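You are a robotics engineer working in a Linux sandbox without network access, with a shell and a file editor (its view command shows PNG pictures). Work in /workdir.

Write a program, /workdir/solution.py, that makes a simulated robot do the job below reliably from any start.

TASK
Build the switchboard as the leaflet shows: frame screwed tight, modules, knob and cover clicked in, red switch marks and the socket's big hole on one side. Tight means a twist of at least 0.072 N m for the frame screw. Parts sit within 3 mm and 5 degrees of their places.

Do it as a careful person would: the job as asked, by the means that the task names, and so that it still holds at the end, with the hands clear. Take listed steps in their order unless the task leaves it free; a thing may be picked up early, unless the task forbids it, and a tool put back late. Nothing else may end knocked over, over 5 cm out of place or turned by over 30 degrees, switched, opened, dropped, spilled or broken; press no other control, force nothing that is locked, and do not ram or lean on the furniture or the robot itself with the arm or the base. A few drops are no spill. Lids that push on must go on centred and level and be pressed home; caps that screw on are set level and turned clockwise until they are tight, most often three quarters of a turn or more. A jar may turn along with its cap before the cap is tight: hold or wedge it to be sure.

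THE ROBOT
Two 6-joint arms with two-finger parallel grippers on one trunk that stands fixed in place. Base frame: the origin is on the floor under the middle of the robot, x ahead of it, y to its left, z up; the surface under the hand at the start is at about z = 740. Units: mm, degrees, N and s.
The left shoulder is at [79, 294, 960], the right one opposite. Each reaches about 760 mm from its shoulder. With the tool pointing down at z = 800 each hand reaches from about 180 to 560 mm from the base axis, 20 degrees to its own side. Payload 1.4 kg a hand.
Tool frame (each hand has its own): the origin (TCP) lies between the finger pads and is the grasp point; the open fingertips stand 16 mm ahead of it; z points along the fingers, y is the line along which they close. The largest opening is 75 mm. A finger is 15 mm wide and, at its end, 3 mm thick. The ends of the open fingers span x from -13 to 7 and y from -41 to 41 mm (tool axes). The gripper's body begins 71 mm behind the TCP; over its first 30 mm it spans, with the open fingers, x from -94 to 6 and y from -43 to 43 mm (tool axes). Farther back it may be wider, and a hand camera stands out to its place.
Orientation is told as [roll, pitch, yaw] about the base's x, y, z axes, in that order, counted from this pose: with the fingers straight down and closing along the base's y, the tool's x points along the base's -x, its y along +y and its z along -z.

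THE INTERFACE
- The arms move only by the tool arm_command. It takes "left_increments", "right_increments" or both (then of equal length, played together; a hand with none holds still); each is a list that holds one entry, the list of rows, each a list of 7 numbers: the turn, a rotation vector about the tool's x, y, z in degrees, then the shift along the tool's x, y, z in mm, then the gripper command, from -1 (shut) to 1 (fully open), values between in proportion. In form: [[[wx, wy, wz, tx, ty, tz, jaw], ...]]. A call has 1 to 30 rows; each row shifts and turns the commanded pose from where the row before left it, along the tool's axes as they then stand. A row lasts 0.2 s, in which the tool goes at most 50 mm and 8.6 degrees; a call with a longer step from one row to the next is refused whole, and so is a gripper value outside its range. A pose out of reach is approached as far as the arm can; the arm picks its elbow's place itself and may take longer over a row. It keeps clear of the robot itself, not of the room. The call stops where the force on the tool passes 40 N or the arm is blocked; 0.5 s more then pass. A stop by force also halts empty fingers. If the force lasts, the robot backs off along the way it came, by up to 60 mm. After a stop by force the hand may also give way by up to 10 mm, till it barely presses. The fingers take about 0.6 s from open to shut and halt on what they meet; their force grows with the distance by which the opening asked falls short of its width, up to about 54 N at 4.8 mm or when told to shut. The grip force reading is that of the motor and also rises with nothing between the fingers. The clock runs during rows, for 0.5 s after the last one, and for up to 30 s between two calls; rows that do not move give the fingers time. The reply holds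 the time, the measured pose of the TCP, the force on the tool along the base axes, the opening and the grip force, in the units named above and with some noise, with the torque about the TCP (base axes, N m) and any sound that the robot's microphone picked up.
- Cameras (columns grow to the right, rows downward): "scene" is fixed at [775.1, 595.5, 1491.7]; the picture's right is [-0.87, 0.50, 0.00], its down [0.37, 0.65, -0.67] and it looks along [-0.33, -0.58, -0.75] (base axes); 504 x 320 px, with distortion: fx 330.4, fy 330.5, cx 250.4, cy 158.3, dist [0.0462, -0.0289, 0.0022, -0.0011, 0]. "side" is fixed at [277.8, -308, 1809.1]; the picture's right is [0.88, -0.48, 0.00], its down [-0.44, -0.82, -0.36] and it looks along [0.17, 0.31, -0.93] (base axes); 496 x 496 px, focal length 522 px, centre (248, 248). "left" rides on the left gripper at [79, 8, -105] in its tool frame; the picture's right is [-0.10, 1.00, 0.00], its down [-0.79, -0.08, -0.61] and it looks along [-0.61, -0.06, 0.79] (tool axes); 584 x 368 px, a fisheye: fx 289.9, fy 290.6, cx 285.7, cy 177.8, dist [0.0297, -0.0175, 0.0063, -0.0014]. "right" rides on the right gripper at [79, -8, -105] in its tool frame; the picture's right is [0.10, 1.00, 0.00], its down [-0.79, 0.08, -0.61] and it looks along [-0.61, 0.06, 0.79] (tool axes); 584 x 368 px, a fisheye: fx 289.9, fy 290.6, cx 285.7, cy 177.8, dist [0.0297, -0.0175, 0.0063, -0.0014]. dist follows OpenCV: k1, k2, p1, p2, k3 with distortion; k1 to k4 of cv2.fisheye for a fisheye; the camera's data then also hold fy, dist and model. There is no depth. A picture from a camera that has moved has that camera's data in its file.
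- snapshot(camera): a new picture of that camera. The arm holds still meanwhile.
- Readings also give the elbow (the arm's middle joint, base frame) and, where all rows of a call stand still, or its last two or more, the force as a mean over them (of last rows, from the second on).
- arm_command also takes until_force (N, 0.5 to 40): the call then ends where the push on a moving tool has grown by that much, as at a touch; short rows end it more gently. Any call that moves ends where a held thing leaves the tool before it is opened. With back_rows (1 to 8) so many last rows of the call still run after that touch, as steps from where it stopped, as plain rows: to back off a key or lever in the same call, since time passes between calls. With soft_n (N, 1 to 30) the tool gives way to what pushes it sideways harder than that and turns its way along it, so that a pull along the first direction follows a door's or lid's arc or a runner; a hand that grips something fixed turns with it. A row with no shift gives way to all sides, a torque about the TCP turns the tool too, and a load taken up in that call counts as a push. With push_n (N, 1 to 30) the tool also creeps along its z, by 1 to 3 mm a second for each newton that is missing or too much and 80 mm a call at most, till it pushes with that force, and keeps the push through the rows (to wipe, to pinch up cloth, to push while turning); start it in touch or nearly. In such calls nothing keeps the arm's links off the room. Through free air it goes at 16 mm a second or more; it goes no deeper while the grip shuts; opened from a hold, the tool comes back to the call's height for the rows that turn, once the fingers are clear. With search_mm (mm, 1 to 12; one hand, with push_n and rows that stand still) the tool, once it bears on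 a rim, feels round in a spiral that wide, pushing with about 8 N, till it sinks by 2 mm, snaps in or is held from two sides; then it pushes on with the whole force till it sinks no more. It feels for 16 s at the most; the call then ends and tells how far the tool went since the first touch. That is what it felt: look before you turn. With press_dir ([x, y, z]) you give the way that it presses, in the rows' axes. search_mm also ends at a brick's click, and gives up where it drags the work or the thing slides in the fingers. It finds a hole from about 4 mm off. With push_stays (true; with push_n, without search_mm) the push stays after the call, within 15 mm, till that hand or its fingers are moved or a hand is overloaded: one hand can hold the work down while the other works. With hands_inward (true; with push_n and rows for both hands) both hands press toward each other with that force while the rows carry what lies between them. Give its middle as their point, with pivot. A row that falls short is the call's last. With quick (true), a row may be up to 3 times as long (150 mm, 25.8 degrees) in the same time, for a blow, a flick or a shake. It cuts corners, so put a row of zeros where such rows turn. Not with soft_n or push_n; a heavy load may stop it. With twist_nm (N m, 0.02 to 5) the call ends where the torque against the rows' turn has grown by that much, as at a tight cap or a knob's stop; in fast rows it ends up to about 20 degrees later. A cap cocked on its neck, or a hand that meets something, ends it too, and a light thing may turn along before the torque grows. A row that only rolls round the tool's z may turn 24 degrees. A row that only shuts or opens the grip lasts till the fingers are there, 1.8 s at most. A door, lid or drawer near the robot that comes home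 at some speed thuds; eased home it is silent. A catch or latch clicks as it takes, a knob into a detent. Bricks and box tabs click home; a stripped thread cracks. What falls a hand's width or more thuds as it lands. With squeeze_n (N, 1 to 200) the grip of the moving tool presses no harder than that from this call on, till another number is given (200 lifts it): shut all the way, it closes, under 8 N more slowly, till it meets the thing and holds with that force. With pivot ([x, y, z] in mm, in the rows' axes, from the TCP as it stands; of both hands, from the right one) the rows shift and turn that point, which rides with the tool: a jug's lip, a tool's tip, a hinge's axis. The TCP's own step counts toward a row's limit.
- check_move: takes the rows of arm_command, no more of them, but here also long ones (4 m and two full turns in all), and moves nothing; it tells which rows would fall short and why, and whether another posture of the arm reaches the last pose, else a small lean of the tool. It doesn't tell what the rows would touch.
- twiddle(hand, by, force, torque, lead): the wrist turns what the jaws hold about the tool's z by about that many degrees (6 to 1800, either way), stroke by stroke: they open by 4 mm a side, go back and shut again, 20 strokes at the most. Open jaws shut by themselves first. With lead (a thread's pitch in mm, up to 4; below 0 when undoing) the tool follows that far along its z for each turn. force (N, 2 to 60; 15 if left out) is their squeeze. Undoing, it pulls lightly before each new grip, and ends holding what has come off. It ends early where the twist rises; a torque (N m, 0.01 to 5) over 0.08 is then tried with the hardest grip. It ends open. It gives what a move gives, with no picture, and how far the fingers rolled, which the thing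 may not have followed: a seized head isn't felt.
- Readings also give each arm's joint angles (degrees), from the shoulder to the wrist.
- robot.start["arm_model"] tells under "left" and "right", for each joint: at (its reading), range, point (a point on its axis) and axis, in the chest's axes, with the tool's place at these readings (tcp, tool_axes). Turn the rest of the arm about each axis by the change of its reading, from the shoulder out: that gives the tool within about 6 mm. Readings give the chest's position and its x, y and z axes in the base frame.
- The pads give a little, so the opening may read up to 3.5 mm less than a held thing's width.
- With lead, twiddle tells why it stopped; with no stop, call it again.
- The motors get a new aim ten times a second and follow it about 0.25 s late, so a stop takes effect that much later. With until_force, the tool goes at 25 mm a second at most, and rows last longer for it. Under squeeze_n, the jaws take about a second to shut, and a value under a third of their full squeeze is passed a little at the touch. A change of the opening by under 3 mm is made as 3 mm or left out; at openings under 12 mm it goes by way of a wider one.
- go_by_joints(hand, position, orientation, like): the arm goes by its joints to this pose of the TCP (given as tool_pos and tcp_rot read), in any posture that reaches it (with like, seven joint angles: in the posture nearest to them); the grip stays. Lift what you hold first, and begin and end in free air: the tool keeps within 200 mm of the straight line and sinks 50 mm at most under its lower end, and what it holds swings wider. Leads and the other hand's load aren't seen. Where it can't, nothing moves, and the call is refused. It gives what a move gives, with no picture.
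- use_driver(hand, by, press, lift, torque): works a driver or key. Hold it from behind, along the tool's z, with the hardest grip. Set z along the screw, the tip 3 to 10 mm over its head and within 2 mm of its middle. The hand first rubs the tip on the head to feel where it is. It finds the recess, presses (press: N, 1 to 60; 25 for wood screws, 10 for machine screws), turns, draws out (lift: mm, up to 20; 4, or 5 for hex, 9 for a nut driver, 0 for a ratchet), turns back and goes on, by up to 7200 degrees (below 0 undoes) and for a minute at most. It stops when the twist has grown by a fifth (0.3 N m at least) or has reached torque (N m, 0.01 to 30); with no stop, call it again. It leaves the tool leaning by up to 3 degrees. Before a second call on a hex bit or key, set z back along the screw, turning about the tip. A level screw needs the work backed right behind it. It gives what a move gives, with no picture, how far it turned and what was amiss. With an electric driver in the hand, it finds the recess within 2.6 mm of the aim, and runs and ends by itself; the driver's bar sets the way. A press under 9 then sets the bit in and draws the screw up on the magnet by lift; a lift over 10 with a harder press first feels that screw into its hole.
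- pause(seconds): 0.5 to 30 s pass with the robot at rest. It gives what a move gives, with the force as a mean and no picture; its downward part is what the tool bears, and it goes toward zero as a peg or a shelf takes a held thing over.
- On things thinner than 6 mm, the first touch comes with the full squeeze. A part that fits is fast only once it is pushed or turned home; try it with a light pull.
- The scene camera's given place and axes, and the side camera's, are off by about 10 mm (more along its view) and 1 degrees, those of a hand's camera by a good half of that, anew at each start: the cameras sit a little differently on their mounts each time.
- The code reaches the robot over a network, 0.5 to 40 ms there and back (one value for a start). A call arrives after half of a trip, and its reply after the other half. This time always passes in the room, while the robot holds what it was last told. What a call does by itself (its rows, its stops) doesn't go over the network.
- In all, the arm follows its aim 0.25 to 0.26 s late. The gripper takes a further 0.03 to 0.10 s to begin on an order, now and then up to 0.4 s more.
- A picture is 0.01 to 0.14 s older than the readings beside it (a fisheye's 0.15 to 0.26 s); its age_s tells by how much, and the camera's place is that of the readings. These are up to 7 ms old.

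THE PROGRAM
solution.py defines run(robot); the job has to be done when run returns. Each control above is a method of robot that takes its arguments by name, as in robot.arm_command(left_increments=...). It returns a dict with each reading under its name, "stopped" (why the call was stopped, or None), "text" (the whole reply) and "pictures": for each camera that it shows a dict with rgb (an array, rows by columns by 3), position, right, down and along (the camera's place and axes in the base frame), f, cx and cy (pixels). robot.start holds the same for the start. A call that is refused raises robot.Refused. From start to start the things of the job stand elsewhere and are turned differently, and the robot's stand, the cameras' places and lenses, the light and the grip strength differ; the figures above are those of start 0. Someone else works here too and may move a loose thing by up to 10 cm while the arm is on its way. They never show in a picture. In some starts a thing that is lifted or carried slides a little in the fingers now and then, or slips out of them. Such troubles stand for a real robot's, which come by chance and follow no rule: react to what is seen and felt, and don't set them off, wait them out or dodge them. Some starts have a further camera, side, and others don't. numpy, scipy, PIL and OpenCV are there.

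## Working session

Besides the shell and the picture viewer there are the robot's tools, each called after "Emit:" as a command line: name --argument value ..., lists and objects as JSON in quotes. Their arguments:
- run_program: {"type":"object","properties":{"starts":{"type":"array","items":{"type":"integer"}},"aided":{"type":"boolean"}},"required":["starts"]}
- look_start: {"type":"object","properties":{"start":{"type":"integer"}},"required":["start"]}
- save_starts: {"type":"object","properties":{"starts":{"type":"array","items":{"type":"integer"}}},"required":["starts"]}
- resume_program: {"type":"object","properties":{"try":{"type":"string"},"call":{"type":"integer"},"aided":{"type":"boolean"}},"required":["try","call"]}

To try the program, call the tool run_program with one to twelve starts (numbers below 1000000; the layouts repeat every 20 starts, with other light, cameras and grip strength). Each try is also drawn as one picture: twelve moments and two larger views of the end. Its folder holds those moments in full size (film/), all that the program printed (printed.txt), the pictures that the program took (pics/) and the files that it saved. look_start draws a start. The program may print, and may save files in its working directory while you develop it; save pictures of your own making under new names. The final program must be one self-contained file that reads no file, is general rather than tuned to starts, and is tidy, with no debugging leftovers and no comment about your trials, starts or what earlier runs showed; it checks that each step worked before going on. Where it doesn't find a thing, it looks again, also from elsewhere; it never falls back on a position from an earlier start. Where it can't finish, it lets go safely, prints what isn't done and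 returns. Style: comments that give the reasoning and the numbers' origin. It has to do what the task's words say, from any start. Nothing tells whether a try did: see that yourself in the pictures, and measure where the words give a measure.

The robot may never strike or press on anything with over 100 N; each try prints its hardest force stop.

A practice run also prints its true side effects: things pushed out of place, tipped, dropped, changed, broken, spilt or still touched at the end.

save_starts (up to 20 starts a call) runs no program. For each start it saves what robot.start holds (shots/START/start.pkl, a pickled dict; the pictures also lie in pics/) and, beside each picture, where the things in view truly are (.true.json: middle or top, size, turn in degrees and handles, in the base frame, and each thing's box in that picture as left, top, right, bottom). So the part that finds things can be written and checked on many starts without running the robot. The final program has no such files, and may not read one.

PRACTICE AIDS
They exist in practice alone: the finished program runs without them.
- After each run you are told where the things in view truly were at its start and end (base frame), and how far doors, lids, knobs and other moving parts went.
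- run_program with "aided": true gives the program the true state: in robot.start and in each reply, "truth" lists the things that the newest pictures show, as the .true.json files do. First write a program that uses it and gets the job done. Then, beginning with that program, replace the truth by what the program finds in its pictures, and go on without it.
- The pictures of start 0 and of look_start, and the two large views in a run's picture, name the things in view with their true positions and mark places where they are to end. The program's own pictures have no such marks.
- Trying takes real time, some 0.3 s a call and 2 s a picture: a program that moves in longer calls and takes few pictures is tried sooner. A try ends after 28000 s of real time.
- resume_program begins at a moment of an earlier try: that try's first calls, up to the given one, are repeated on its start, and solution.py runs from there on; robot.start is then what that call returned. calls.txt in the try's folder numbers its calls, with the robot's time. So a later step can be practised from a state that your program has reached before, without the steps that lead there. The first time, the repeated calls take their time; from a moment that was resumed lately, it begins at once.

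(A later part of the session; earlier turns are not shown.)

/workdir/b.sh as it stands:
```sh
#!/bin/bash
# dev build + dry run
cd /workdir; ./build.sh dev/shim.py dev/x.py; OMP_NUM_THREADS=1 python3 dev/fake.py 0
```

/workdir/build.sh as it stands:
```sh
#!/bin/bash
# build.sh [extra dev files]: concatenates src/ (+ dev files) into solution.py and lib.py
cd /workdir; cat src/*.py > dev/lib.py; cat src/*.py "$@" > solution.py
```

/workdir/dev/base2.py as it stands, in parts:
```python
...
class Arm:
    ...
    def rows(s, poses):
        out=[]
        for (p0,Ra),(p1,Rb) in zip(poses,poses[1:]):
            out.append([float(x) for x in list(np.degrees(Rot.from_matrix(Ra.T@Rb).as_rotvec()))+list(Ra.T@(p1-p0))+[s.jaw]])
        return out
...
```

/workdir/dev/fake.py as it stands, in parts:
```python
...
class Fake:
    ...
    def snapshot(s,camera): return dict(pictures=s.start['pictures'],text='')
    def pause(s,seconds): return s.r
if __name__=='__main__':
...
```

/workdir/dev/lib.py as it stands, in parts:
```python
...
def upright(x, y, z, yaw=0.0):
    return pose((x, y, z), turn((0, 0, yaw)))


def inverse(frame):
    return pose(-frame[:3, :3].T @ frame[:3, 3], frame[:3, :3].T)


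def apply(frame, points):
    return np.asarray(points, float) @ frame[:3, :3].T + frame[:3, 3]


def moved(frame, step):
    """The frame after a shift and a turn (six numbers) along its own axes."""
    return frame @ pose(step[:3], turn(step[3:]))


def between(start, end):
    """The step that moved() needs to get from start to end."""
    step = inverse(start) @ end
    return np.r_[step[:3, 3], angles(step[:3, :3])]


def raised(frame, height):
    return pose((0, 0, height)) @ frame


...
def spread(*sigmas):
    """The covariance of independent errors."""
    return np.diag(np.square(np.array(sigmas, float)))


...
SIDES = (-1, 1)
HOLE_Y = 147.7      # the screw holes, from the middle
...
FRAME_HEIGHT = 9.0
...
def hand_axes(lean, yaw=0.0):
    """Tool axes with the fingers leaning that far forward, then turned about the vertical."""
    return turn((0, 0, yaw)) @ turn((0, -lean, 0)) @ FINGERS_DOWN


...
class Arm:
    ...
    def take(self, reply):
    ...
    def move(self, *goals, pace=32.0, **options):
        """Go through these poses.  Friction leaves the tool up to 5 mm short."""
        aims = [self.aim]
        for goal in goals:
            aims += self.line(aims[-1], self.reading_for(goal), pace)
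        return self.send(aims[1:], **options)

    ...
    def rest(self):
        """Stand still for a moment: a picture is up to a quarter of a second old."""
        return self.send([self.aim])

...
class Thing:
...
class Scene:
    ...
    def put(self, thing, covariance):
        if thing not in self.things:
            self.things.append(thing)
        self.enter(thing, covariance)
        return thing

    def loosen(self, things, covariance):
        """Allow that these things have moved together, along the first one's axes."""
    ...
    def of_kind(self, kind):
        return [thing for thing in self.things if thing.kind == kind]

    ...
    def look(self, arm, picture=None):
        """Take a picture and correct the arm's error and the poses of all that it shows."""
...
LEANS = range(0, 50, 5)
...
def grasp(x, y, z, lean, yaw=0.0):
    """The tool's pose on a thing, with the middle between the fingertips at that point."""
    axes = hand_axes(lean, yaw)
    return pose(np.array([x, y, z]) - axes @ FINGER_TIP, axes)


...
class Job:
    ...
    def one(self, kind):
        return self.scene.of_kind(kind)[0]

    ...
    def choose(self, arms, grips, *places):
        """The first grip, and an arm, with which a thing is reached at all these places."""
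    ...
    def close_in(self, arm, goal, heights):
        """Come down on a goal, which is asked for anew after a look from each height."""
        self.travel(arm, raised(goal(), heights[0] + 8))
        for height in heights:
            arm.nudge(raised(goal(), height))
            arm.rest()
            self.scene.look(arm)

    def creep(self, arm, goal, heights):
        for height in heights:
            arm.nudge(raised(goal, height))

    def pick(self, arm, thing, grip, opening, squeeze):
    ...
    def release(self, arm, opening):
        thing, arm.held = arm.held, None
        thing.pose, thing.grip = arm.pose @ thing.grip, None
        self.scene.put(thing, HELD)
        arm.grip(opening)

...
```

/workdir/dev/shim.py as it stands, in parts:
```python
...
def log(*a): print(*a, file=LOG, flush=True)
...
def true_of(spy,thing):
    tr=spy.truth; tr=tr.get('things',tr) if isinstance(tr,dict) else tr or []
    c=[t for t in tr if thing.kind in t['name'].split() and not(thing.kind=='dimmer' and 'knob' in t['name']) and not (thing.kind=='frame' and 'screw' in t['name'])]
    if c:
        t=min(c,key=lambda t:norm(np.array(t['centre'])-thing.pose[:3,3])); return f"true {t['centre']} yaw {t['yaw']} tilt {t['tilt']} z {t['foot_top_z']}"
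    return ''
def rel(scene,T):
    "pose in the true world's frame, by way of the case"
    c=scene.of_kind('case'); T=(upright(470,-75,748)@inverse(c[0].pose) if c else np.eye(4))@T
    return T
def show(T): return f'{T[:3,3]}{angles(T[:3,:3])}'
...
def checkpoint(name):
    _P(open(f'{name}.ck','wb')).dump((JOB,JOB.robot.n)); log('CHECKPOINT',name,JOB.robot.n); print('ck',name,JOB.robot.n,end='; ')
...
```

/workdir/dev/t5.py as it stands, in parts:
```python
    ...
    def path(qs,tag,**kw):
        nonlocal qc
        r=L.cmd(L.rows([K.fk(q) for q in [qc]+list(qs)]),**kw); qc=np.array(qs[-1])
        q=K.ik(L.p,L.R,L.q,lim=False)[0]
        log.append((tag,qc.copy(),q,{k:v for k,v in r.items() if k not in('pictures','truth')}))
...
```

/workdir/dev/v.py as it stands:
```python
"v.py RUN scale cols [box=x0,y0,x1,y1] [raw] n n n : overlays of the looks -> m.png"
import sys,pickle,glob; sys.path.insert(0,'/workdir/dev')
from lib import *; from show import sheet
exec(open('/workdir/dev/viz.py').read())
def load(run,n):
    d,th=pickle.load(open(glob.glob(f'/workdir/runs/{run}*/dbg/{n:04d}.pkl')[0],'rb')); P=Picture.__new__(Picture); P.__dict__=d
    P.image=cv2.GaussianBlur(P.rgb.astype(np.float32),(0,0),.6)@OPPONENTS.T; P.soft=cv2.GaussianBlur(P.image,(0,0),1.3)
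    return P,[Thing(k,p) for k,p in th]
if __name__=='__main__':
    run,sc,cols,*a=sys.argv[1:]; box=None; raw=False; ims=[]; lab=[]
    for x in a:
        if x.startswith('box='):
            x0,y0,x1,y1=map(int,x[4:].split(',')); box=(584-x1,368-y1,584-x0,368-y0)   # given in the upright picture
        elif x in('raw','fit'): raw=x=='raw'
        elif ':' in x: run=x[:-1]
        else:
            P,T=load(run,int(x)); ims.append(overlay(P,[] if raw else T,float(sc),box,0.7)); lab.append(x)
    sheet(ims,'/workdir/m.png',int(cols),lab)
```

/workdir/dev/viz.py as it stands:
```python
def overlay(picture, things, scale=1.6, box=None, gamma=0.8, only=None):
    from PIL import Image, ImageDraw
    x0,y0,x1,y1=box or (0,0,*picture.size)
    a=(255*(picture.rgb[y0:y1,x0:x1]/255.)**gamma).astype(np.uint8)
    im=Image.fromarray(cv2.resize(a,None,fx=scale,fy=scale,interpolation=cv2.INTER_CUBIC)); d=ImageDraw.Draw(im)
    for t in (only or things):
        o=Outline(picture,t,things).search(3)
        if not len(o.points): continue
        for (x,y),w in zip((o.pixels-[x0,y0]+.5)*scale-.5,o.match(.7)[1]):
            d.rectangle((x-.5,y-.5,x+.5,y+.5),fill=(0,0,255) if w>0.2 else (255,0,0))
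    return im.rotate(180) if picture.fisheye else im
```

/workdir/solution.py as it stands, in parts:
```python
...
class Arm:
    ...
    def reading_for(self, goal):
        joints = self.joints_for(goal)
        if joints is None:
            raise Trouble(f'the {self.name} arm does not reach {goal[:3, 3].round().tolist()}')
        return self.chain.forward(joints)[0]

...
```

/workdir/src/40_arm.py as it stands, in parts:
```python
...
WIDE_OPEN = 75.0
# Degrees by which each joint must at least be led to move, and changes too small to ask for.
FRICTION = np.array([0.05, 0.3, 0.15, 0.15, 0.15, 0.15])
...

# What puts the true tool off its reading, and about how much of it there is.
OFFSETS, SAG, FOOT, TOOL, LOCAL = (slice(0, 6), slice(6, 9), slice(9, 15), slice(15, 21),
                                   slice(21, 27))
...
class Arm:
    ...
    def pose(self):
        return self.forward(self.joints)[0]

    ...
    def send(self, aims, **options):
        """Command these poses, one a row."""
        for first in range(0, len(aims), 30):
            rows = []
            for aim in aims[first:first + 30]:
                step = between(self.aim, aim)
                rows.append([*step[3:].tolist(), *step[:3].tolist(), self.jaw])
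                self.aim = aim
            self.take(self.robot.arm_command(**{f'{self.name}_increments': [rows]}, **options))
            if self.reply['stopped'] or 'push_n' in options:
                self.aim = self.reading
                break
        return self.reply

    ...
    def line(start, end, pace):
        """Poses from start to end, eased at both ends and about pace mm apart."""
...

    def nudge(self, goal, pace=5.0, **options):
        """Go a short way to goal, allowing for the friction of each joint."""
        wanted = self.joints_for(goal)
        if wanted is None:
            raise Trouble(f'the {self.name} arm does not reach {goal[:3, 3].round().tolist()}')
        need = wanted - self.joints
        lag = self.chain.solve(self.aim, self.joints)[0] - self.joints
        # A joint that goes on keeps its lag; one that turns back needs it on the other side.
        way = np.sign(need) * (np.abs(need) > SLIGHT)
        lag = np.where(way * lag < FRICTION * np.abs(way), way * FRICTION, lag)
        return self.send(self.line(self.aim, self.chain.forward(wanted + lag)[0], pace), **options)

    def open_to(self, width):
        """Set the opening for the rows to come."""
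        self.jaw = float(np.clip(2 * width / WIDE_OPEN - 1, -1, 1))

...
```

```bash
cd /workdir; sed -i "s/j=G\['restore'\](None,/j=G['restore'](G['Spy'](F),/" dev/fake.py; python3 - <<'E'
import sys,os; sys.path.insert(0,'dev'); os.chdir('/tmp')
G={'__name__':'x'}; exec(open('/workdir/solution.py').read(),G); import numpy as np
class S: pass
j=G['restore'](S(),'/workdir/runs/012_start0/frame.ck'); R=j.left.reading_for(G['grasp'](470,20,830,15))[:3,:3]
np.set_printoptions(precision=3,suppress=True)
up=R.T@[0,0,12.]; print(up)
for q in (0.1,0.2,0.25,0.5,0.05):
    print(q,[R@(np.round(up/q)*q+n*np.round(-up/n/q)*q) for n in (2,6,20)], R@(np.round(-up/12/q)*q+up/12))
E
sed -n 1,14p runs/013*/log.txt | cut -c1-120; sed -n 72,78p runs/013*/calls.txt | cut -c1-200
```

```text
[ -4.013  -0.433 -11.301]
0.1 [array([ 0.033, -0.005, -0.094]), array([-0.144,  0.202, -0.168]), array([ 0.21 , -0.436, -0.645])] [ 0.017 -0.035  0.052]
0.2 [array([-0.066,  0.01 ,  0.188]), array([ 0.155, -0.384,  0.713]), array([ 0.177, -0.431, -0.551])] [-0.044 -0.036 -0.076]
0.25 [array([ 0.083, -0.013, -0.235]), array([-0.249, -0.518, -0.855]), array([-1.385, -0.393,  0.861])] [ 0.097 -0.042 -0.025]
0.5 [array([-0.194, -0.473,  0.489]), array([ 1.08 , -0.565, -0.118]), array([ 3.24 , -0.581,  2.768])] [-0.139 -0.032 -0.109]
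0.05 [array([-0.003, -0.05 ,  0.002]), array([ 0.119, -0.159, -0.055]), array([-0.125, -0.433,  0.299])] [-0.011  0.014 -0.013]
72 r 1 tip [464.1 -76.7 816.9] lag [1.  0.8 3.1] F [ 1.   0.2 -0.4] w 38.2 g 0.1  
73 r 10 tip [ 274.  -316.1  912.2] lag [-0.3 -0.5  0.8] F [-4.7  1.7 -1.7] w 38.2 g 0.0  
74 l 12 tip [472.6  21.1 832.5] lag [-0.7 -0.6 -2.6] F [-4.3  4.3 -1.2] w 10.2 g 0.1  
75 l 1 tip [472.6  21.  832.6] lag [-0.7 -0.5 -2.7] F [-3.3  3.2 -0.9] w 10.2 g 0.1  
76 LOOK left [-4.5  1.  -0.1  0.1 -0.2  0. ] cas:0.9 rai:1.0 kno:1.0 swi:0.8 swi:1.0 swi:0.9 bel:1.0 fus:1.0 blo:1.0 swi
77 l 1 tip [477.1  21.5 833.8] lag [-0.7 -0.5 -2.7] F [-3.5  3.4 -0.5] w 10.2 g 0.0  
78 l 1 tip [477.1  21.4 833.8] lag [-0.7 -0.4 -2.7] F [-3.6  3.6 -1.5] w 10.2 g 0.1  
79 l 1 tip [477.1  21.4 833.8] lag [-0.7 -0.4 -2.7] F [-4.6  2.7 -1.2] w 10.2 g 0.1  
80 l 1 tip [477.2  21.4 833.9] lag [-0.8 -0.4 -2.8] F [-4.1  3.  -1.2] w 10.2 g 0.1  
81 l 1 tip [477.2  21.4 833.9] lag [-0.8 -0.4 -2.8] F [-3.6  2.2 -0.6] w 10.2 g 0.1  
82 l 1 tip [477.2  21.3 833.9] lag [-0.8 -0.3 -2.8] F [-3.3  2.3 -0.7] w 10.2 g 0.0  
83 l 1 tip [477.3  21.3 833.9] lag [-0.8 -0.3 -2.8] F [-3.8  3.3 -0.1] w 10.2 g 0.2  
84 l 1 tip [477.3  21.3 833.9] lag [-0.8 -0.3 -2.8] F [-3.2  2.8 -1.7] w 10.2 g 0.0  
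85 l 1 tip [477.3  21.3 833.9] lag [-0.8 -0.3 -2.8] F [-3.2  2.6 -0.3] w 10.2 g 0.0  
72 105.3 s arm_command
73 107.9 s arm_command
74 110.8 s arm_command
75 111.6 s arm_command
76 111.6 s snapshot
77 113.0 s arm_command
78 113.7 s arm_command
```

```bash
cd /workdir; python3 - <<'E'
p='src/40_arm.py'; s=open(p).read()
s=s.replace("""                step = between(self.aim, aim)
                rows.append([*step[3:].tolist(), *step[:3].tolist(), self.jaw])
                self.aim = aim
""","""                step = between(self.aim, aim).round(1)  # the robot takes tenths
                rows.append([*step[3:].tolist(), *step[:3].tolist(), self.jaw])
                self.aim = moved(self.aim, step)
""")
a=s.index("    def nudge(self"); b=s.index("    def open_to(self")
s=s[:a]+'''    def nudge(self, goal, pace=5.0, **options):
        """Go a short way to goal.  The aim keeps its lead, which friction will need again."""
        aim = self.reading_for(goal) @ inverse(self.reading) @ self.aim
        return self.send(self.line(self.aim, aim, pace), **options)

'''+s[b:]
a=s.index("# Degrees by which each joint"); b=s.index("\n# What puts the true tool")
s=s[:a]+s[b:]
open(p,'w').write(s)
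E
cat > dev/x.py <<'E'
RESUME='012_start0/frame.ck'
def steps(job):
    a=job.right; sc=job.scene; blk=job.one('block'); frame=job.one('frame')
    a.aim=a.reading
    for s in SIDES: sc.put(Thing('screw',moved(blk.pose,(0,20*s,0,0,0,0))),spread(2,2,.5,1,1,1))
    scr=max(sc.of_kind('screw'),key=lambda t:t.pose[1,3])
    hole=lambda z: frame.pose@upright(0,-HOLE_Y,z)
    arm,grip=job.choose([a],[grasp(-3,0,14,l) for l in LEANS],scr.pose,hole(0))
    log('grip',show(grip))
    job.pick(a,scr,grip,22,25); checkpoint('held')
    job.close_in(a,lambda:hole(FRAME_HEIGHT)@inverse(scr.grip),(20,8,4))
    checkpoint('over')
    job.creep(a,hole(FRAME_HEIGHT)@inverse(scr.grip),(3,2.5,2,1.5,1,0.5,0,-0.5,-1,-2,-3,-4,-5))
    sc.look(a)
E
./b.sh
```

```text
ck held 89; ck over 100; real 1 s
fake ok
```

```bash
cd /workdir; sed -i 's/grasp(-3,0,14,l)/grasp(-1.5,0,14.5,l)/' dev/x.py; ./b.sh
```

```text
ck held 89; ck over 100; real 1 s
fake ok
```

Emit:
resume_program --try "012_start0" --call 71 --aided true

```text
start 0: the program ran to its end; ended at 141 s after 43 calls; force stops 0; side effects: switch screw0 is still touched; picture: runs/014_start0/film.png
truly, at the start (base frame, mm): module frame middle [575.0, -75.0, 763.0], turned -90.0 degrees; fuse module middle [460.0, 145.0, 765.0], turned -90.0 degrees; indicator module middle [460.0, 265.0, 765.0], turned -90.0 degrees; switch module middle [550.0, 145.0, 765.0], turned -90.0 degrees; switch module middle [550.0, 205.0, 765.0], turned -90.0 degrees; switch module middle [550.0, 265.0, 765.0], turned -90.0 degrees; switch module middle [640.0, 205.0, 765.0], turned -90.0 degrees; bell module middle [460.0, 205.0, 765.0], turned -90.0 degrees; dimmer module middle [460.0, -310.0, 768.0], turned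 -90.0 degrees; socket module middle [460.0, -395.0, 763.0], turned -90.0 degrees; dimmer knob middle [545.0, -310.0, 756.0], turned -90.0 degrees; cover plate middle [680.0, -75.0, 763.0], turned -90.0 degrees; switchboard case middle [470.0, -75.0, 768.0], turned -90.0 degrees; yellow t-shirt middle [549.0, 492.0, 772.0], its own corners (two of the hem, then the upper outer ends) [[545.0, 571.0, 741.0], [553.0, 499.0, 741.0], [451.0, 443.0, 741.0], [626.0, 547.0, 741.0]], the middle of its top edge [526.0, 408.0, 745.0], 20% lying open; switchboard board middle [570.0, -75.0, 749.0], turned -90.0 degrees
truly, at the end (base frame, mm): module frame middle [471.0, -75.0, 787.0], turned -90.0 degrees; frame screw middle [471.0, -221.0, 803.0], turned -90.0 degrees; frame screw middle [625.0, -345.0, 759.0], turned -90.0 degrees; fuse module middle [460.0, 145.0, 765.0], turned -90.0 degrees; indicator module middle [460.0, 265.0, 765.0], turned -90.0 degrees; switch module middle [550.0, 145.0, 765.0], turned -90.0 degrees; switch module middle [550.0, 205.0, 765.0], turned -90.0 degrees; switch module middle [550.0, 265.0, 765.0], turned -90.0 degrees; switch module middle [640.0, 205.0, 765.0], turned -90.0 degrees; bell module middle [460.0, 205.0, 765.0], turned -90.0 degrees; dimmer module middle [460.0, -310.0, 768.0], turned -90.0 degrees; socket module middle [460.0, -395.0, 763.0], turned -90.0 degrees; dimmer knob middle [545.0, -310.0, 756.0], turned -90.0 degrees; cover plate middle [680.0, -75.0, 763.0], turned -90.0 degrees; switchboard case middle [470.0, -75.0, 768.0], turned -90.0 degrees; switchboard board middle [570.0, -75.0, 749.0], turned -90.0 degrees
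ck held 89; ck over 100; real 58 s
```

```bash
cd /workdir; cut -c1-190 runs/014*/log.txt | grep -v '^[0-9]* . 1 .*[0-9]  $'
```

```text
grip [-6.   0.  31.5][  0. 150.   0.]
73 r 9 tip [ 624.  -302.5  825.9] lag [-0.6 -2.4 -5.8] F [-7.4 -0.4 -1. ] w 21.2 g 0.0  
75 r 4 tip [ 623.9 -304.1  808.2] lag [-1.5 -3.1 -9.2] F [-3.3 -0.1  0.1] w 21.2 g 0.2 miss [0.4 0.8 1. ][ 0.1 -0.2 -0.2] 
77 LOOK right [-1.2  1.4 -1.  -0.1  0.  -0.2] blo:1.0 cov:0.8 scr:0.8 scr:0.8
78 r 6 tip [ 625.1 -304.3  783.2] lag [ -3.3  -3.8 -10.3] F [-8.   0.   2.5] w 21.2 g 0.0 miss [1.8 0.9 1.1][ 0.2 -0.   0.4] 
80 LOOK right [-0.1  0.2 -0.2  0.   0.  -0. ] kno:1.0 blo:1.0 cov:0.8 scr:0.8 scr:0.8
81 r 2 tip [ 623.8 -306.   774. ] lag [ -3.7  -2.1 -10.4] F [0.9 0.6 0.8] w 21.2 g 0.1 miss [ 0.6 -0.8 -0.1][0.2 0.1 0.1] 
82 r 2 tip [ 622.5 -305.7  765.8] lag [-2.9 -1.7 -8.1] F [ 0.5 -0.4  0.4] w 21.2 g 0.1 miss [-0.7 -0.4 -2.4][-0.1  0.1 -0.1] 
83 r 1 tip [ 622.2 -305.8  764.3] lag [-1.7 -1.2 -7.2] F [-6.8  0.8  1.1] w 21.2 g 0.0 miss [-1.1 -0.6 -0.9][-0.1  0.1 -0.1] 
84 r 1 tip [ 622.1 -305.5  763.7] lag [-0.5 -0.9 -7.8] F [-3.  -0.4  0.6] w 21.2 g 0.1 miss [-1.2 -0.4  0.5][-0.   0.1 -0. ] 
85 r 1 tip [ 624.1 -305.7  761.3] lag [-1.2 -0.5 -6.9] F [-5.3 -0.1  0.4] w 21.2 g 0.0 miss [ 0.8 -0.4 -0.9][-0.1  0.1 -0.1] 
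86 r 3 tip [ 624.2 -305.1  761.5] lag [-1.3 -1.  -7. ] F [-1.9 -0.2  0. ] w 8.0 g 32.1  {'squeeze_n': 25}
87 r 5 tip [ 623.4 -304.2  785.8] lag [ 0.7 -0.9  0.7] F [-5.8 -0.1 -2.1] w 8.0 g 31.7  
89 LOOK right [ 0.2 -1.   0.1 -0.  -0.   0. ] kno:1.0 blo:1.0 cov:0.8 scr:0.8 scr:0.9
     held screw 0.93 dgrip [ 1.8  1.4 -0.1  0.6 -1.3 -0. ] [ 625.8 -304.5  771.7][-0.3 -1.7  0.1] true [624.0, -306.0, 783.0] yaw -90.0 tilt 4 z [772.0, 794.0]
CHECKPOINT held 89
90 r 2 tip [ 623.1 -305.8  833.7] lag [0.3 0.2 0.4] F [-6.9 -0.7 -2.8] w 8.0 g 32.2  
91 r 6 tip [ 470.4 -222.5  835.3] lag [-1.9 -0.8 -1.8] F [ 6.8 -0.1 -1. ] w 8.0 g 32.4  
92 r 3 tip [ 469.3 -222.1  830.1] lag [-2.6 -2.  -6.3] F [1.  0.5 1.8] w 8.0 g 32.7 miss [0.5 1.2 4.6][ 0.4 -0.6  0. ] 
94 LOOK right [-1.5 -0.5 -0.5 -0.  -0.2  0.1] cas:1.0 rai:0.9 kno:1.0 swi:0.9 swi:0.9 soc:1.0 blo:1.0 dim:0.9 fra:0.9 cov:0.9 scr:0.9
     held screw 0.93 dgrip [ 0.7  0.1 -0.2  0.9 -0.5  0. ] [ 473.4 -221.2  817.1][ 1.3 -1.1 -0. ] true [471.0, -222.0, 829.0] yaw -90.0 tilt 5 z [818.0, 841.0]
95 r 4 tip [ 465.3 -223.8  811.8] lag [-0.2 -1.9 -4.5] F [-1.3 -0.5  0.2] w 8.0 g 32.0 miss [-2.5 -0.4 -1.8][-0.5  0.5 -0.2] 
97 LOOK right [ 0.1 -0.2 -0.2  0.  -0.   0.1] cas:0.9 rai:0.9 kno:1.0 swi:0.9 swi:0.9 soc:1.0 blo:1.0 dim:0.9 fra:0.9 cov:0.9 scr:1.0
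     held screw 0.96 dgrip [ 0.2  0.  -0.2  0.2  0.1  0. ] [ 467.9 -223.3  797.6][-0.3  0.7 -0.1] true [466.0, -224.0, 810.0] yaw -90.0 tilt 4 z [798.0, 821.0]
98 r 1 tip [ 468.9 -223.6  811.1] lag [-1.2 -1.7 -5.9] F [-0.8  0.3  1.2] w 8.0 g 32.2 miss [ 1.1 -0.   1.3][-0.1 -0.1 -0.2] 
100 LOOK right [ 0.   0.1 -0.1  0.  -0.   0. ] cas:0.9 rai:0.9 kno:1.0 swi:0.9 swi:0.9 soc:1.0 blo:1.0 dim:0.9 fra:0.8 cov:1.0 scr:0.9 scr:1.0
     held screw 0.97 dgrip [ 0.3  0.  -0.2  0.1  0.1  0. ] [ 472.  -222.6  796.6][ 0.   0.1 -0.2] true [470.0, -223.0, 809.0] yaw -90.0 tilt 3 z [798.0, 820.0]
CHECKPOINT over 100
101 r 1 tip [ 469.2 -223.8  810. ] lag [-3.  -1.3 -6.7] F [1.2 0.4 1.8] w 8.0 g 32.5 miss [ 1.7 -0.3  1. ][ 0.2 -0.5  0.1] 
102 r 1 tip [ 467.9 -223.5  807.6] lag [-3.5 -1.3 -5.7] F [-1.  -0.6  0.3] w 8.0 g 32.3 miss [ 0.4 -0.1 -0.9][ 0.1 -0.1  0. ] 
103 r 1 tip [ 467.8 -223.6  807.6] lag [-3.9 -1.1 -5.1] F [ 0.7 -1.4  0.1] w 8.0 g 31.8 miss [ 0.3 -0.2 -0.4][ 0.1 -0.1  0. ] 
104 r 1 tip [ 467.7 -223.6  807.5] lag [-4.1 -0.9 -5.1] F [ 0.3 -0.1  0.7] w 8.0 g 32.4 miss [ 0.2 -0.2 -0. ][ 0.1 -0.1  0. ] 
105 r 1 tip [ 464.5 -223.3  806.4] lag [-1.3 -1.1 -4.6] F [-2.2 -0.7 -0.1] w 8.0 g 32.3 miss [-2.7  0.1 -0.6][-0.4  0.6  0.2] 
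106 r 1 tip [ 467.6 -223.1  807. ] lag [-1.4 -1.5 -5.1] F [1.1 0.7 1. ] w 8.0 g 32.4 miss [0.1 0.4 0.4][-0.1 -0.1 -0.3] 
107 r 1 tip [ 468.3 -222.6  807.1] lag [-2.3 -2.4 -6.2] F [ 0.3 -0.1 -0.9] w 8.0 g 32.1 miss [0.7 0.9 1.1][ 0.  -0.3 -0.1] 
108 r 1 tip [ 467.5 -223.2  805.7] lag [-2.3 -2.6 -6.3] F [-0.1  0.1  1. ] w 8.0 g 32.5 miss [0.  0.2 0.2][ 0.2 -0.2  0.2] 
109 r 1 tip [ 467.3 -223.1  805.1] lag [-2.3 -2.9 -6.4] F [-2.6 -0.8 -0.1] w 8.0 g 32.3 miss [-0.1  0.3  0.1][0.1 0.1 0.2] 
110 r 1 tip [ 467.5 -223.6  805.2] lag [-2.3 -2.8 -7.5] F [-1.1 -0.1  2.2] w 8.0 g 32.8 miss [ 0.1 -0.1  1.1][-0.1 -0.  -0.1] 
111 r 1 tip [ 467.5 -223.4  805.1] lag [-2.4 -2.9 -9.5] F [-1.9 -0.2  3.1] w 8.0 g 32.2 miss [0.  0.1 2. ][-0.1 -0.  -0.1] 
112 r 1 tip [ 469.  -222.8  804.9] lag [ -3.9  -3.6 -12.3] F [-1.7  0.1  4.3] w 8.0 g 32.0 miss [1.5 0.8 2.9][-0.1 -0.3 -0.1] 
113 r 1 tip [ 470.7 -223.1  804.7] lag [ -7.2  -3.8 -15.7] F [-3.3 -0.3  4.7] w 8.0 g 32.0 miss [3.  0.5 3.6][ 0.3 -0.8  0.1] 
114 LOOK right [-0.2  0.7 -0.2  0.1 -0.  -0.1] cas:0.9 rai:0.9 kno:1.0 swi:0.9 swi:0.9 soc:1.0 blo:1.0 dim:0.9 fra:0.8 cov:1.0 scr:0.9
     held screw 0.92 dgrip [ 0.1 -0.  -0.1 -0.   0.4  0. ] [ 474.1 -221.5  790.2][ 0.1 -0.2  0.1] true [471.0, -221.0, 803.0] yaw -90.0 tilt 7 z [791.0, 815.0]
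```

```bash
cd /workdir; python3 dev/v.py 014 5 4 box=245,135,340,235 raw 80 89 100 114 fit 80 89 100 114
```

```text
(no output)
```

View /workdir/m.png

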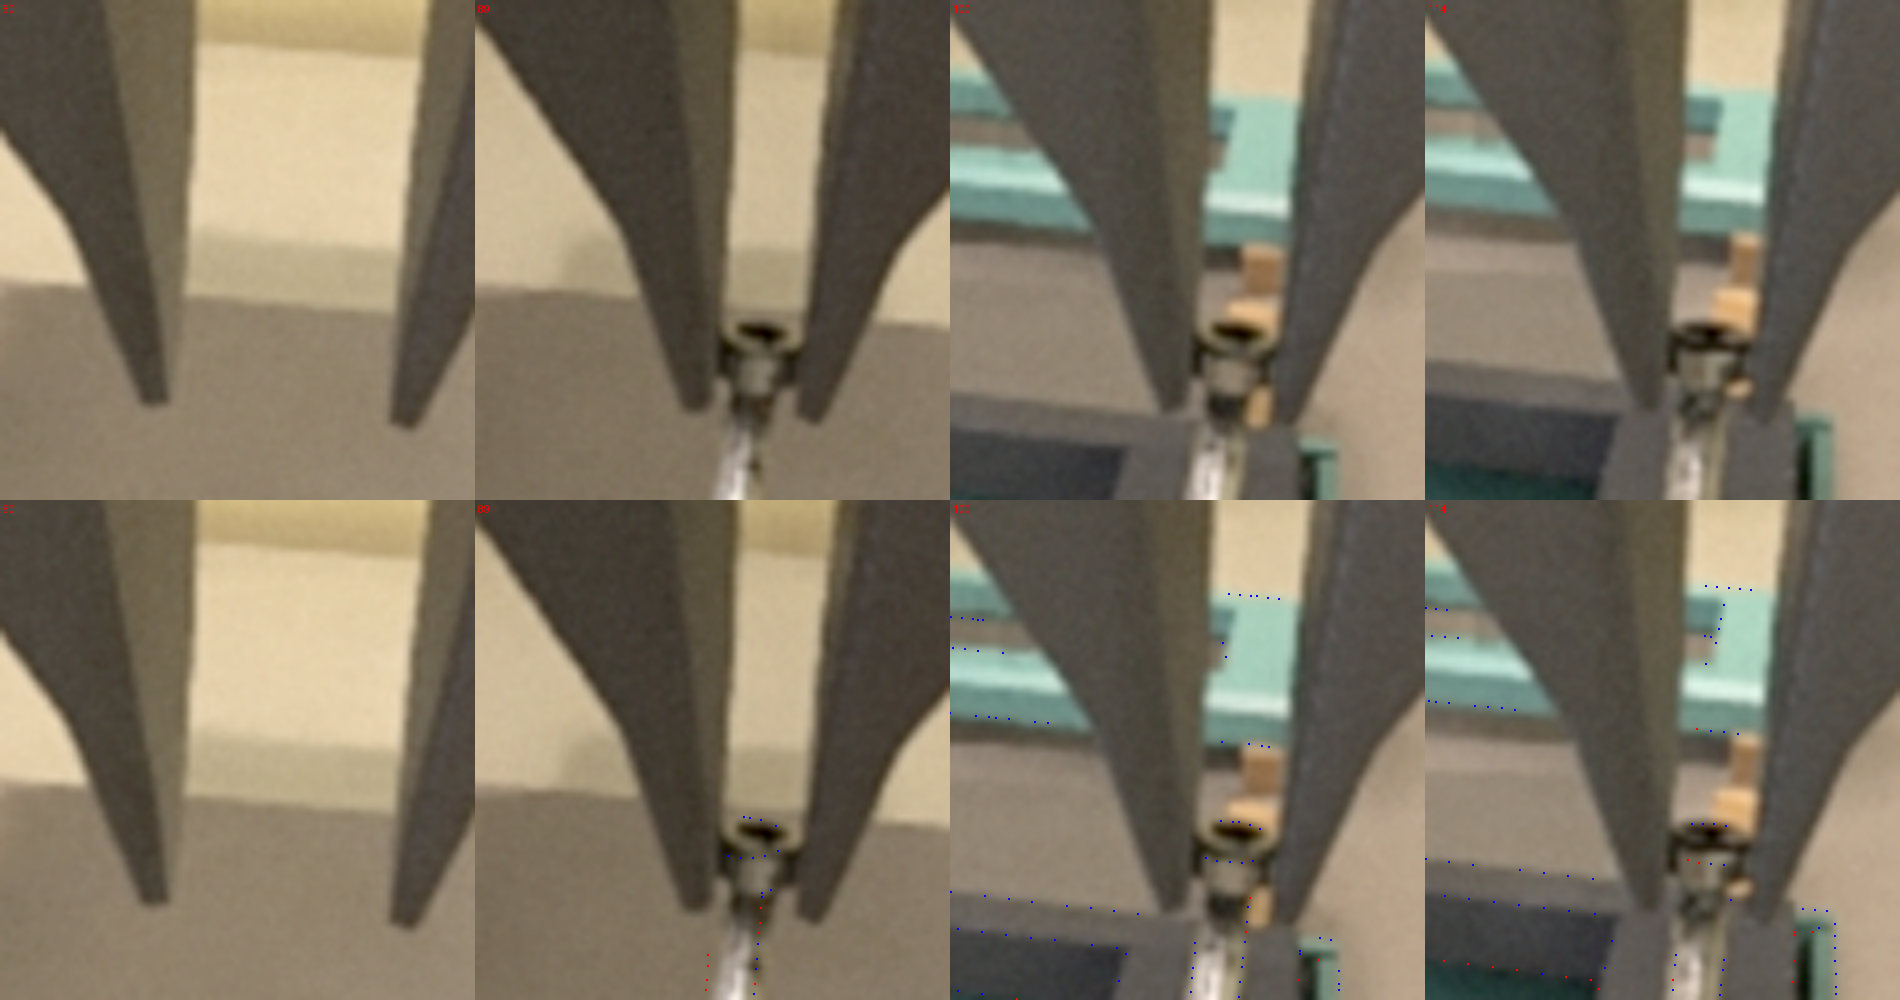

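```bash
cd /workdir; cat > dev/x.py <<'E'
RESUME='014_start0/over.ck'
def steps(job):
    a=job.right; sc=job.scene; frame=job.one('frame'); scr=a.held
    hole=lambda z: frame.pose@upright(0,-HOLE_Y,z)
    scr.grip=inverse(a.pose)@pose((-2.3,0,0.5))@a.pose@scr.grip; scr.grip_covariance=spread(.1,.1,.1,1,4,.1)
    log('hole',show(rel(sc,hole(10))))
    a.grip(0,squeeze_n=200)
    job.creep(a,hole(10)@inverse(scr.grip),(3,2,1,0.5))
    sc.look(a)
    down=(a.pose[:3,:3].T@[0,0,-1.]).tolist()
    a.send([a.aim]*3,push_n=8,search_mm=3,press_dir=down); a.rest(); sc.look(a)
    checkpoint('in')
E
./b.sh
```

```text
ck in 109; real 0 s
fake ok
```

Emit:
resume_program --try "014_start0" --call 100 --aided true

```text
start 0: the program ran to its end; ended at 155 s after 9 calls; force stops 0; side effects: switch frame is still touched; switch screw0 is still touched; picture: runs/015_start0/film.png
truly, at the start (base frame, mm): module frame middle [575.0, -75.0, 763.0], turned -90.0 degrees; fuse module middle [460.0, 145.0, 765.0], turned -90.0 degrees; indicator module middle [460.0, 265.0, 765.0], turned -90.0 degrees; switch module middle [550.0, 145.0, 765.0], turned -90.0 degrees; switch module middle [550.0, 205.0, 765.0], turned -90.0 degrees; switch module middle [550.0, 265.0, 765.0], turned -90.0 degrees; switch module middle [640.0, 205.0, 765.0], turned -90.0 degrees; bell module middle [460.0, 205.0, 765.0], turned -90.0 degrees; dimmer module middle [460.0, -310.0, 768.0], turned -90.0 degrees; socket module middle [460.0, -395.0, 763.0], turned -90.0 degrees; dimmer knob middle [545.0, -310.0, 756.0], turned -90.0 degrees; cover plate middle [680.0, -75.0, 763.0], turned -90.0 degrees; switchboard case middle [470.0, -75.0, 768.0], turned -90.0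 degrees; yellow t-shirt middle [549.0, 492.0, 772.0], its own corners (two of the hem, then the upper outer ends) [[545.0, 571.0, 741.0], [553.0, 499.0, 741.0], [451.0, 443.0, 741.0], [626.0, 547.0, 741.0]], the middle of its top edge [526.0, 408.0, 745.0], 20% lying open; switchboard board middle [570.0, -75.0, 749.0], turned -90.0 degrees
truly, at the end (base frame, mm): module frame middle [471.0, -75.0, 787.0], turned -90.0 degrees; frame screw middle [473.0, -223.0, 790.0], turned -91.0 degrees; frame screw middle [625.0, -345.0, 759.0], turned -90.0 degrees; fuse module middle [460.0, 145.0, 765.0], turned -90.0 degrees; indicator module middle [460.0, 265.0, 765.0], turned -90.0 degrees; switch module middle [550.0, 145.0, 765.0], turned -90.0 degrees; switch module middle [550.0, 205.0, 765.0], turned -90.0 degrees; switch module middle [550.0, 265.0, 765.0], turned -90.0 degrees; switch module middle [640.0, 205.0, 765.0], turned -90.0 degrees; bell module middle [460.0, 205.0, 765.0], turned -90.0 degrees; dimmer module middle [460.0, -310.0, 768.0], turned -90.0 degrees; socket module middle [460.0, -395.0, 763.0], turned -90.0 degrees; dimmer knob middle [545.0, -310.0, 756.0], turned -90.0 degrees; cover plate middle [680.0, -75.0, 763.0], turned -90.0 degrees; switchboard case middle [471.0, -75.0, 768.0], turned -90.0 degrees; switchboard board middle [570.0, -75.0, 749.0], turned -90.0 degrees
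ck in 109; real 71 s
```

```bash
cd /workdir; cut -c1-250 runs/015*/log.txt; tail -3 runs/015*/calls.txt
```

```text
hole [ 470.5 -222.5  792.4][-0.   0.2 -0. ]
101 r 3 tip [ 469.6 -223.8  811.2] lag [-2.  -1.5 -5.7] F [-0.4 -0.1  1.8] w 8.0 g 32.6  {'squeeze_n': 200}
102 r 1 tip [ 470.1 -223.4  811. ] lag [-2.3 -1.7 -7.1] F [-1.2 -0.5  0.8] w 8.0 g 32.5 miss [0.3 0.2 1.4][ 0.1 -0.5 -0.1] 
103 r 1 tip [ 468.7 -225.2  805.9] lag [-1.4 -0.1 -4.5] F [-6.4 -1.5  1. ] w 8.0 g 31.6 miss [-0.8 -1.7 -2.6][-0.   0.4 -0.1] 
104 r 1 tip [ 469.1 -223.2  806.1] lag [-0.8 -0.5 -3.2] F [ 0.2 -0.6  0.6] w 8.0 g 31.8 miss [-0.6  0.4 -1.4][-0.1  0.3  0.1] 
105 r 1 tip [ 469.3 -222.9  806.3] lag [-0.4 -1.  -2.5] F [-1.  -0.7 -0.5] w 8.0 g 32.4 miss [-0.4  0.6 -0.7][-0.1  0.3  0.2] 
106 LOOK right [-0.1 -0.1 -0.1  0.   0.   0. ] cas:0.9 rai:0.9 kno:1.0 swi:1.0 swi:1.0 soc:1.0 blo:1.0 dim:0.9 fra:0.8 cov:1.0 scr:1.0
     held screw 1.00 dgrip [ 0.  -0.1  0.   0.4  2.8 -0. ] [ 470.  -222.1  792.4][0.3 3.3 0.1] true [470.0, -223.0, 804.0] yaw -90.0 tilt 4 z [793.0, 816.0]
107    TEXT the right tool went since the first touch: [0.3, 0.1, -0.6]
107 r 3 tip [ 472.9 -224.7  791.3] lag [-3.2  0.6 13.7] F [-1.  -0.1 12.4] w 8.0 g 31.7  {'push_n': 8, 'search_mm': 3, 'press_dir': [0.4665615602263358, 0.031780837358217705, 0.8839175803749904]}
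108 r 1 tip [ 472.8 -224.7  791.2] lag [0.1 0.  0.1] F [-4.   0.4 12. ] w 8.0 g 31.9  
109 LOOK right [-0.2  1.1 -0.2 -0.  -0.1 -0.1] cas:0.8 rai:0.9 kno:1.0 swi:0.9 swi:0.9 soc:1.0 blo:1.0 dim:0.9 fra:0.8 cov:0.9
     held screw 0.00 dgrip [0. 0. 0. 0. 0. 0.] [ 474.6 -222.5  777.4][ 0.7 -0.6 -0. ] true [473.0, -223.0, 790.0] yaw -91.0 tilt 7 z [779.0, 802.0]
CHECKPOINT in 109
107 154.2 s arm_command
108 154.9 s arm_command
109 154.9 s snapshot
```

```bash
cd /workdir; cat > dev/x.py <<'E'
RESUME='015_start0/in.ck'
def steps(job):
    a=job.right; sc=job.scene; frame=job.one('frame'); scr=a.held
    hole=lambda z: frame.pose@upright(0,-HOLE_Y,z)
    a.move(raised(a.pose,3)); job.release(a,22); a.move(raised(a.pose,25),pace=8); a.rest()
    sc.loosen([job.one('case'),frame],spread(1,1,0,0,0,.2))
    scr.pose=hole(-13); sc.put(scr,spread(.7,.7,3,2,2,.1)); sc.look(a); log('scr',show(rel(sc,scr.pose)),true_of(a.robot,scr))
    goal=lambda: pose(apply(scr.pose,(0,0,17))+[0,0,15],hand_axes(0))
    job.close_in(a,goal,(25,10)); log('scr',show(rel(sc,scr.pose)),true_of(a.robot,scr))
    job.creep(a,goal(),(6,4,2,1,0)); sc.look(a); checkpoint('grip')
    for k in range(3):
        a.take(job.robot.twiddle(hand='right',by=360,force=15,lead=0.8)); a.aim=a.reading; a.jaw=a.width/37.5-1
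        a.rest(); sc.loosen([scr],spread(.3,.3,1,1,1,.1)); sc.look(a); log('scr',show(rel(sc,scr.pose)),true_of(a.robot,scr),a.joints)
E
sed -i 's/    def pause(s,seconds): return s.r/    def pause(s,seconds): return s.r\n    def twiddle(s,**k): return s.r/' dev/fake.py; ./b.sh
```

```text
ck grip 127; real 0 s
fake ok
```

Emit:
resume_program --try "015_start0" --call 109 --aided true

```text
start 0: the program ran to its end; ended at 225 s after 28 calls; force stops 0; side effects: switch frame is still touched; picture: runs/016_start0/film.png
truly, at the start (base frame, mm): module frame middle [575.0, -75.0, 763.0], turned -90.0 degrees; fuse module middle [460.0, 145.0, 765.0], turned -90.0 degrees; indicator module middle [460.0, 265.0, 765.0], turned -90.0 degrees; switch module middle [550.0, 145.0, 765.0], turned -90.0 degrees; switch module middle [550.0, 205.0, 765.0], turned -90.0 degrees; switch module middle [550.0, 265.0, 765.0], turned -90.0 degrees; switch module middle [640.0, 205.0, 765.0], turned -90.0 degrees; bell module middle [460.0, 205.0, 765.0], turned -90.0 degrees; dimmer module middle [460.0, -310.0, 768.0], turned -90.0 degrees; socket module middle [460.0, -395.0, 763.0], turned -90.0 degrees; dimmer knob middle [545.0, -310.0, 756.0], turned -90.0 degrees; cover plate middle [680.0, -75.0, 763.0], turned -90.0 degrees; switchboard case middle [470.0, -75.0, 768.0], turned -90.0 degrees; yellow t-shirt middle [549.0, 492.0, 772.0], its own corners (two of the hem, then the upper outer ends) [[545.0, 571.0, 741.0], [553.0, 499.0, 741.0], [451.0, 443.0, 741.0], [626.0, 547.0, 741.0]], the middle of its top edge [526.0, 408.0, 745.0], 20% lying open; switchboard board middle [570.0, -75.0, 749.0], turned -90.0 degrees
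truly, at the end (base frame, mm): module frame middle [471.0, -74.0, 787.0], turned -90.0 degrees; frame screw middle [471.0, -222.0, 790.0], turned -164.0 degrees; frame screw middle [625.0, -345.0, 759.0], turned -90.0 degrees; fuse module middle [460.0, 145.0, 765.0], turned -90.0 degrees; indicator module middle [460.0, 265.0, 765.0], turned -90.0 degrees; switch module middle [550.0, 145.0, 765.0], turned -90.0 degrees; switch module middle [550.0, 205.0, 765.0], turned -90.0 degrees; switch module middle [550.0, 265.0, 765.0], turned -90.0 degrees; switch module middle [640.0, 205.0, 765.0], turned -90.0 degrees; bell module middle [460.0, 205.0, 765.0], turned -90.0 degrees; dimmer module middle [460.0, -310.0, 768.0], turned -90.0 degrees; socket module middle [460.0, -395.0, 763.0], turned -90.0 degrees; dimmer knob middle [545.0, -310.0, 756.0], turned -90.0 degrees; cover plate middle [680.0, -75.0, 763.0], turned -90.0 degrees; switchboard case middle [471.0, -74.0, 768.0], turned -90.0 degrees; switchboard board middle [570.0, -75.0, 749.0], turned -90.0 degrees
ck grip 128; real 210 s
```

```bash
cd /workdir; cut -c1-330 runs/016*/log.txt | sed 's/\] cas:.*/]/'; tail -12 runs/016*/calls.txt
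```

```text
110 r 1 tip [ 472.8 -223.6  791.2] lag [0.  0.1 3.2] F [-5.4  0.5 11.1] w 8.0 g 32.1  
111 r 3 tip [ 473.3 -228.   791.6] lag [-0.4  4.2  2.8] F [-3.4 -0.3  9.5] w 21.8 g 0.0  
112 r 3 tip [ 467.9 -230.2  792.1] lag [ 5.3  2.1 24.1] F [ 1.5  0.4 -1.9] w 22.0 g 0.5  
113 r 1 tip [ 467.8 -230.6  792. ] lag [ 5.4  2.5 24.2] F [ 1.1  0.5 -0.2] w 22.0 g 0.5  
114 LOOK right [ 0.1  0.5 -0.2  0.  -0.   0. ]
scr [ 470.  -222.6  769.5][-0.1  0.3 -0.2] true [471.0, -223.0, 790.0] yaw -90.0 tilt 0 z [779.0, 801.0]
115 r 1 tip [ 454.8 -233.3  792.4] lag [11.9  3.  26.6] F [-5.1  0.3 -0.5] w 22.0 g 0.0  
116 r 6 tip [ 453.9 -230.9  801.2] lag [10.9  8.1 15.9] F [-5.5 -1.2  1.6] w 21.8 g 0.1  
117 r 4 tip [ 463.6 -221.7  799.4] lag [11.8  7.2 26.5] F [ 1.9 -0.6  0. ] w 22.0 g 0.0 miss [ -1.6   0.2 -10.2][ 0.7  1.2 -0.5] 
118 r 1 tip [ 463.5 -221.7  799.3] lag [11.9  7.2 26.6] F [ 0.2 -0.8 -0.6] w 22.0 g 0.1  
119 LOOK right [-0.3 -1.2  0.6  0.   0.   0. ]
120 r 1 tip [ 465.4 -220.7  793.4] lag [11.8  6.2 27.8] F [2.8 0.  0.4] w 22.0 g 0.1 miss [-0.7  1.3 -1. ][ 0.4 -0.  -0. ] 
121 r 1 tip [ 465.3 -220.6  793.5] lag [11.9  6.1 27.7] F [ 3.5 -0.9 -1.5] w 22.0 g 0.2  
122 LOOK right [-0.1 -0.   0.1  0.   0.1  0. ]
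scr [ 470.6 -222.4  769.4][-0.1  0.3 -0. ] true [470.0, -223.0, 790.0] yaw -89.0 tilt 0 z [779.0, 801.0]
123 r 1 tip [ 466.1 -222.4  792.8] lag [11.8  6.6 25.2] F [ 5.1  1.1 -1.4] w 22.0 g 0.0 miss [ 0.1 -0.3  2.4][ 0.1 -0.1 -0.1] 
124 r 1 tip [ 467.1 -220.9  790.7] lag [11.   5.6 23. ] F [ 3.  -1.   1.1] w 22.0 g 0.1 miss [0.8 1.2 2.3][ 0.1 -0.5  0.1] 
125 r 1 tip [ 466.7 -220.5  790.4] lag [10.6  4.1 19.1] F [-11.1  -3.1   1.4] w 22.0 g 0.0 miss [0.5 1.6 4. ][ 0.1 -0.4  0.1] 
126 r 2 tip [ 466.8 -221.6  790.4] lag [10.   3.6 14.1] F [-3.  -1.1  4.2] w 22.0 g 0.1 miss [0.6 0.6 5. ][ 0.  -0.4 -0. ] 
127 r 2 tip [ 466.9 -222.7  790. ] lag [9.3 4.3 8.5] F [-1.7  0.6  6.7] w 22.0 g 0.1 miss [ 0.8 -0.5  5.6][ 0.  -0.4 -0.1] 
128 LOOK right [ 0.   0.8 -0.2  0.  -0.  -0. ]
CHECKPOINT grip 128
129 twiddle {'hand': 'right', 'by': 360, 'force': 15, 'lead': 0.8} -> time_s: 197.8 | fingers rolled: 93.0 | strokes: 5 | stopped: the arm has no room for the strokes
130 r 1 tip [ 464.  -221.9  789.7] lag [0.1 0.1 0. ] F [-1.  -0.7  0.3] w 8.6 g 4.9  
131 LOOK right [ 1.   5.3 -1.1 -0.1  1.  -0.2]
scr [ 470.6 -222.5  769.5][-0.1  0.3 -0. ] true [470.0, -223.0, 790.0] yaw -177.0 tilt 0 z [779.0, 801.0] [  4.8  39.   93.1  52.2  89.7 116.2]
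132 twiddle {'hand': 'right', 'by': 360, 'force': 15, 'lead': 0.8} -> time_s: 221.3 | fingers rolled: 3.0 | strokes: 3 | stopped: the arm has no room for the strokes
133 r 1 tip [ 468.3 -225.9  791.1] lag [0.1 0.  0. ] F [3.  0.2 0.7] w 7.8 g 7.8  
134 LOOK right [-0.  -0.   0.  -0.  -0.1 -0. ]
scr [ 470.5 -222.6  769.5][-0.1  0.3 -0. ] true [470.0, -223.0, 790.0] yaw -180.0 tilt 0 z [779.0, 801.0] [  4.5  38.7  93.5  52.1  89.7 116.1]
135 twiddle {'hand': 'right', 'by': 360, 'force': 15, 'lead': 0.8} -> time_s: 223.8 | fingers rolled: 0.0 | strokes: 0 | stopped: the grip shut on nothing
136 r 1 tip [ 467.4 -229.2  790.9] lag [ 0.   0.  -0.1] F [ 0.5 -0.1  0.1] w 0.0 g 0.0  
137 LOOK right [-1.  -0.2  0.2 -0.1  0.1 -0.1]
scr [ 470.5 -222.6  769.5][-0.1  0.3 -0. ] true [471.0, -222.0, 790.0] yaw -164.0 tilt 0 z [779.0, 801.0] [  4.2  38.7  93.5  52.4  90.  116. ]
126 169.7 s arm_command
127 170.6 s arm_command
128 170.7 s snapshot
129 197.8 s twiddle
130 199.1 s arm_command
131 199.1 s snapshot
132 221.3 s twiddle
133 222.6 s arm_command
134 222.6 s snapshot
135 223.8 s twiddle
136 224.5 s arm_command
137 224.6 s snapshot
```

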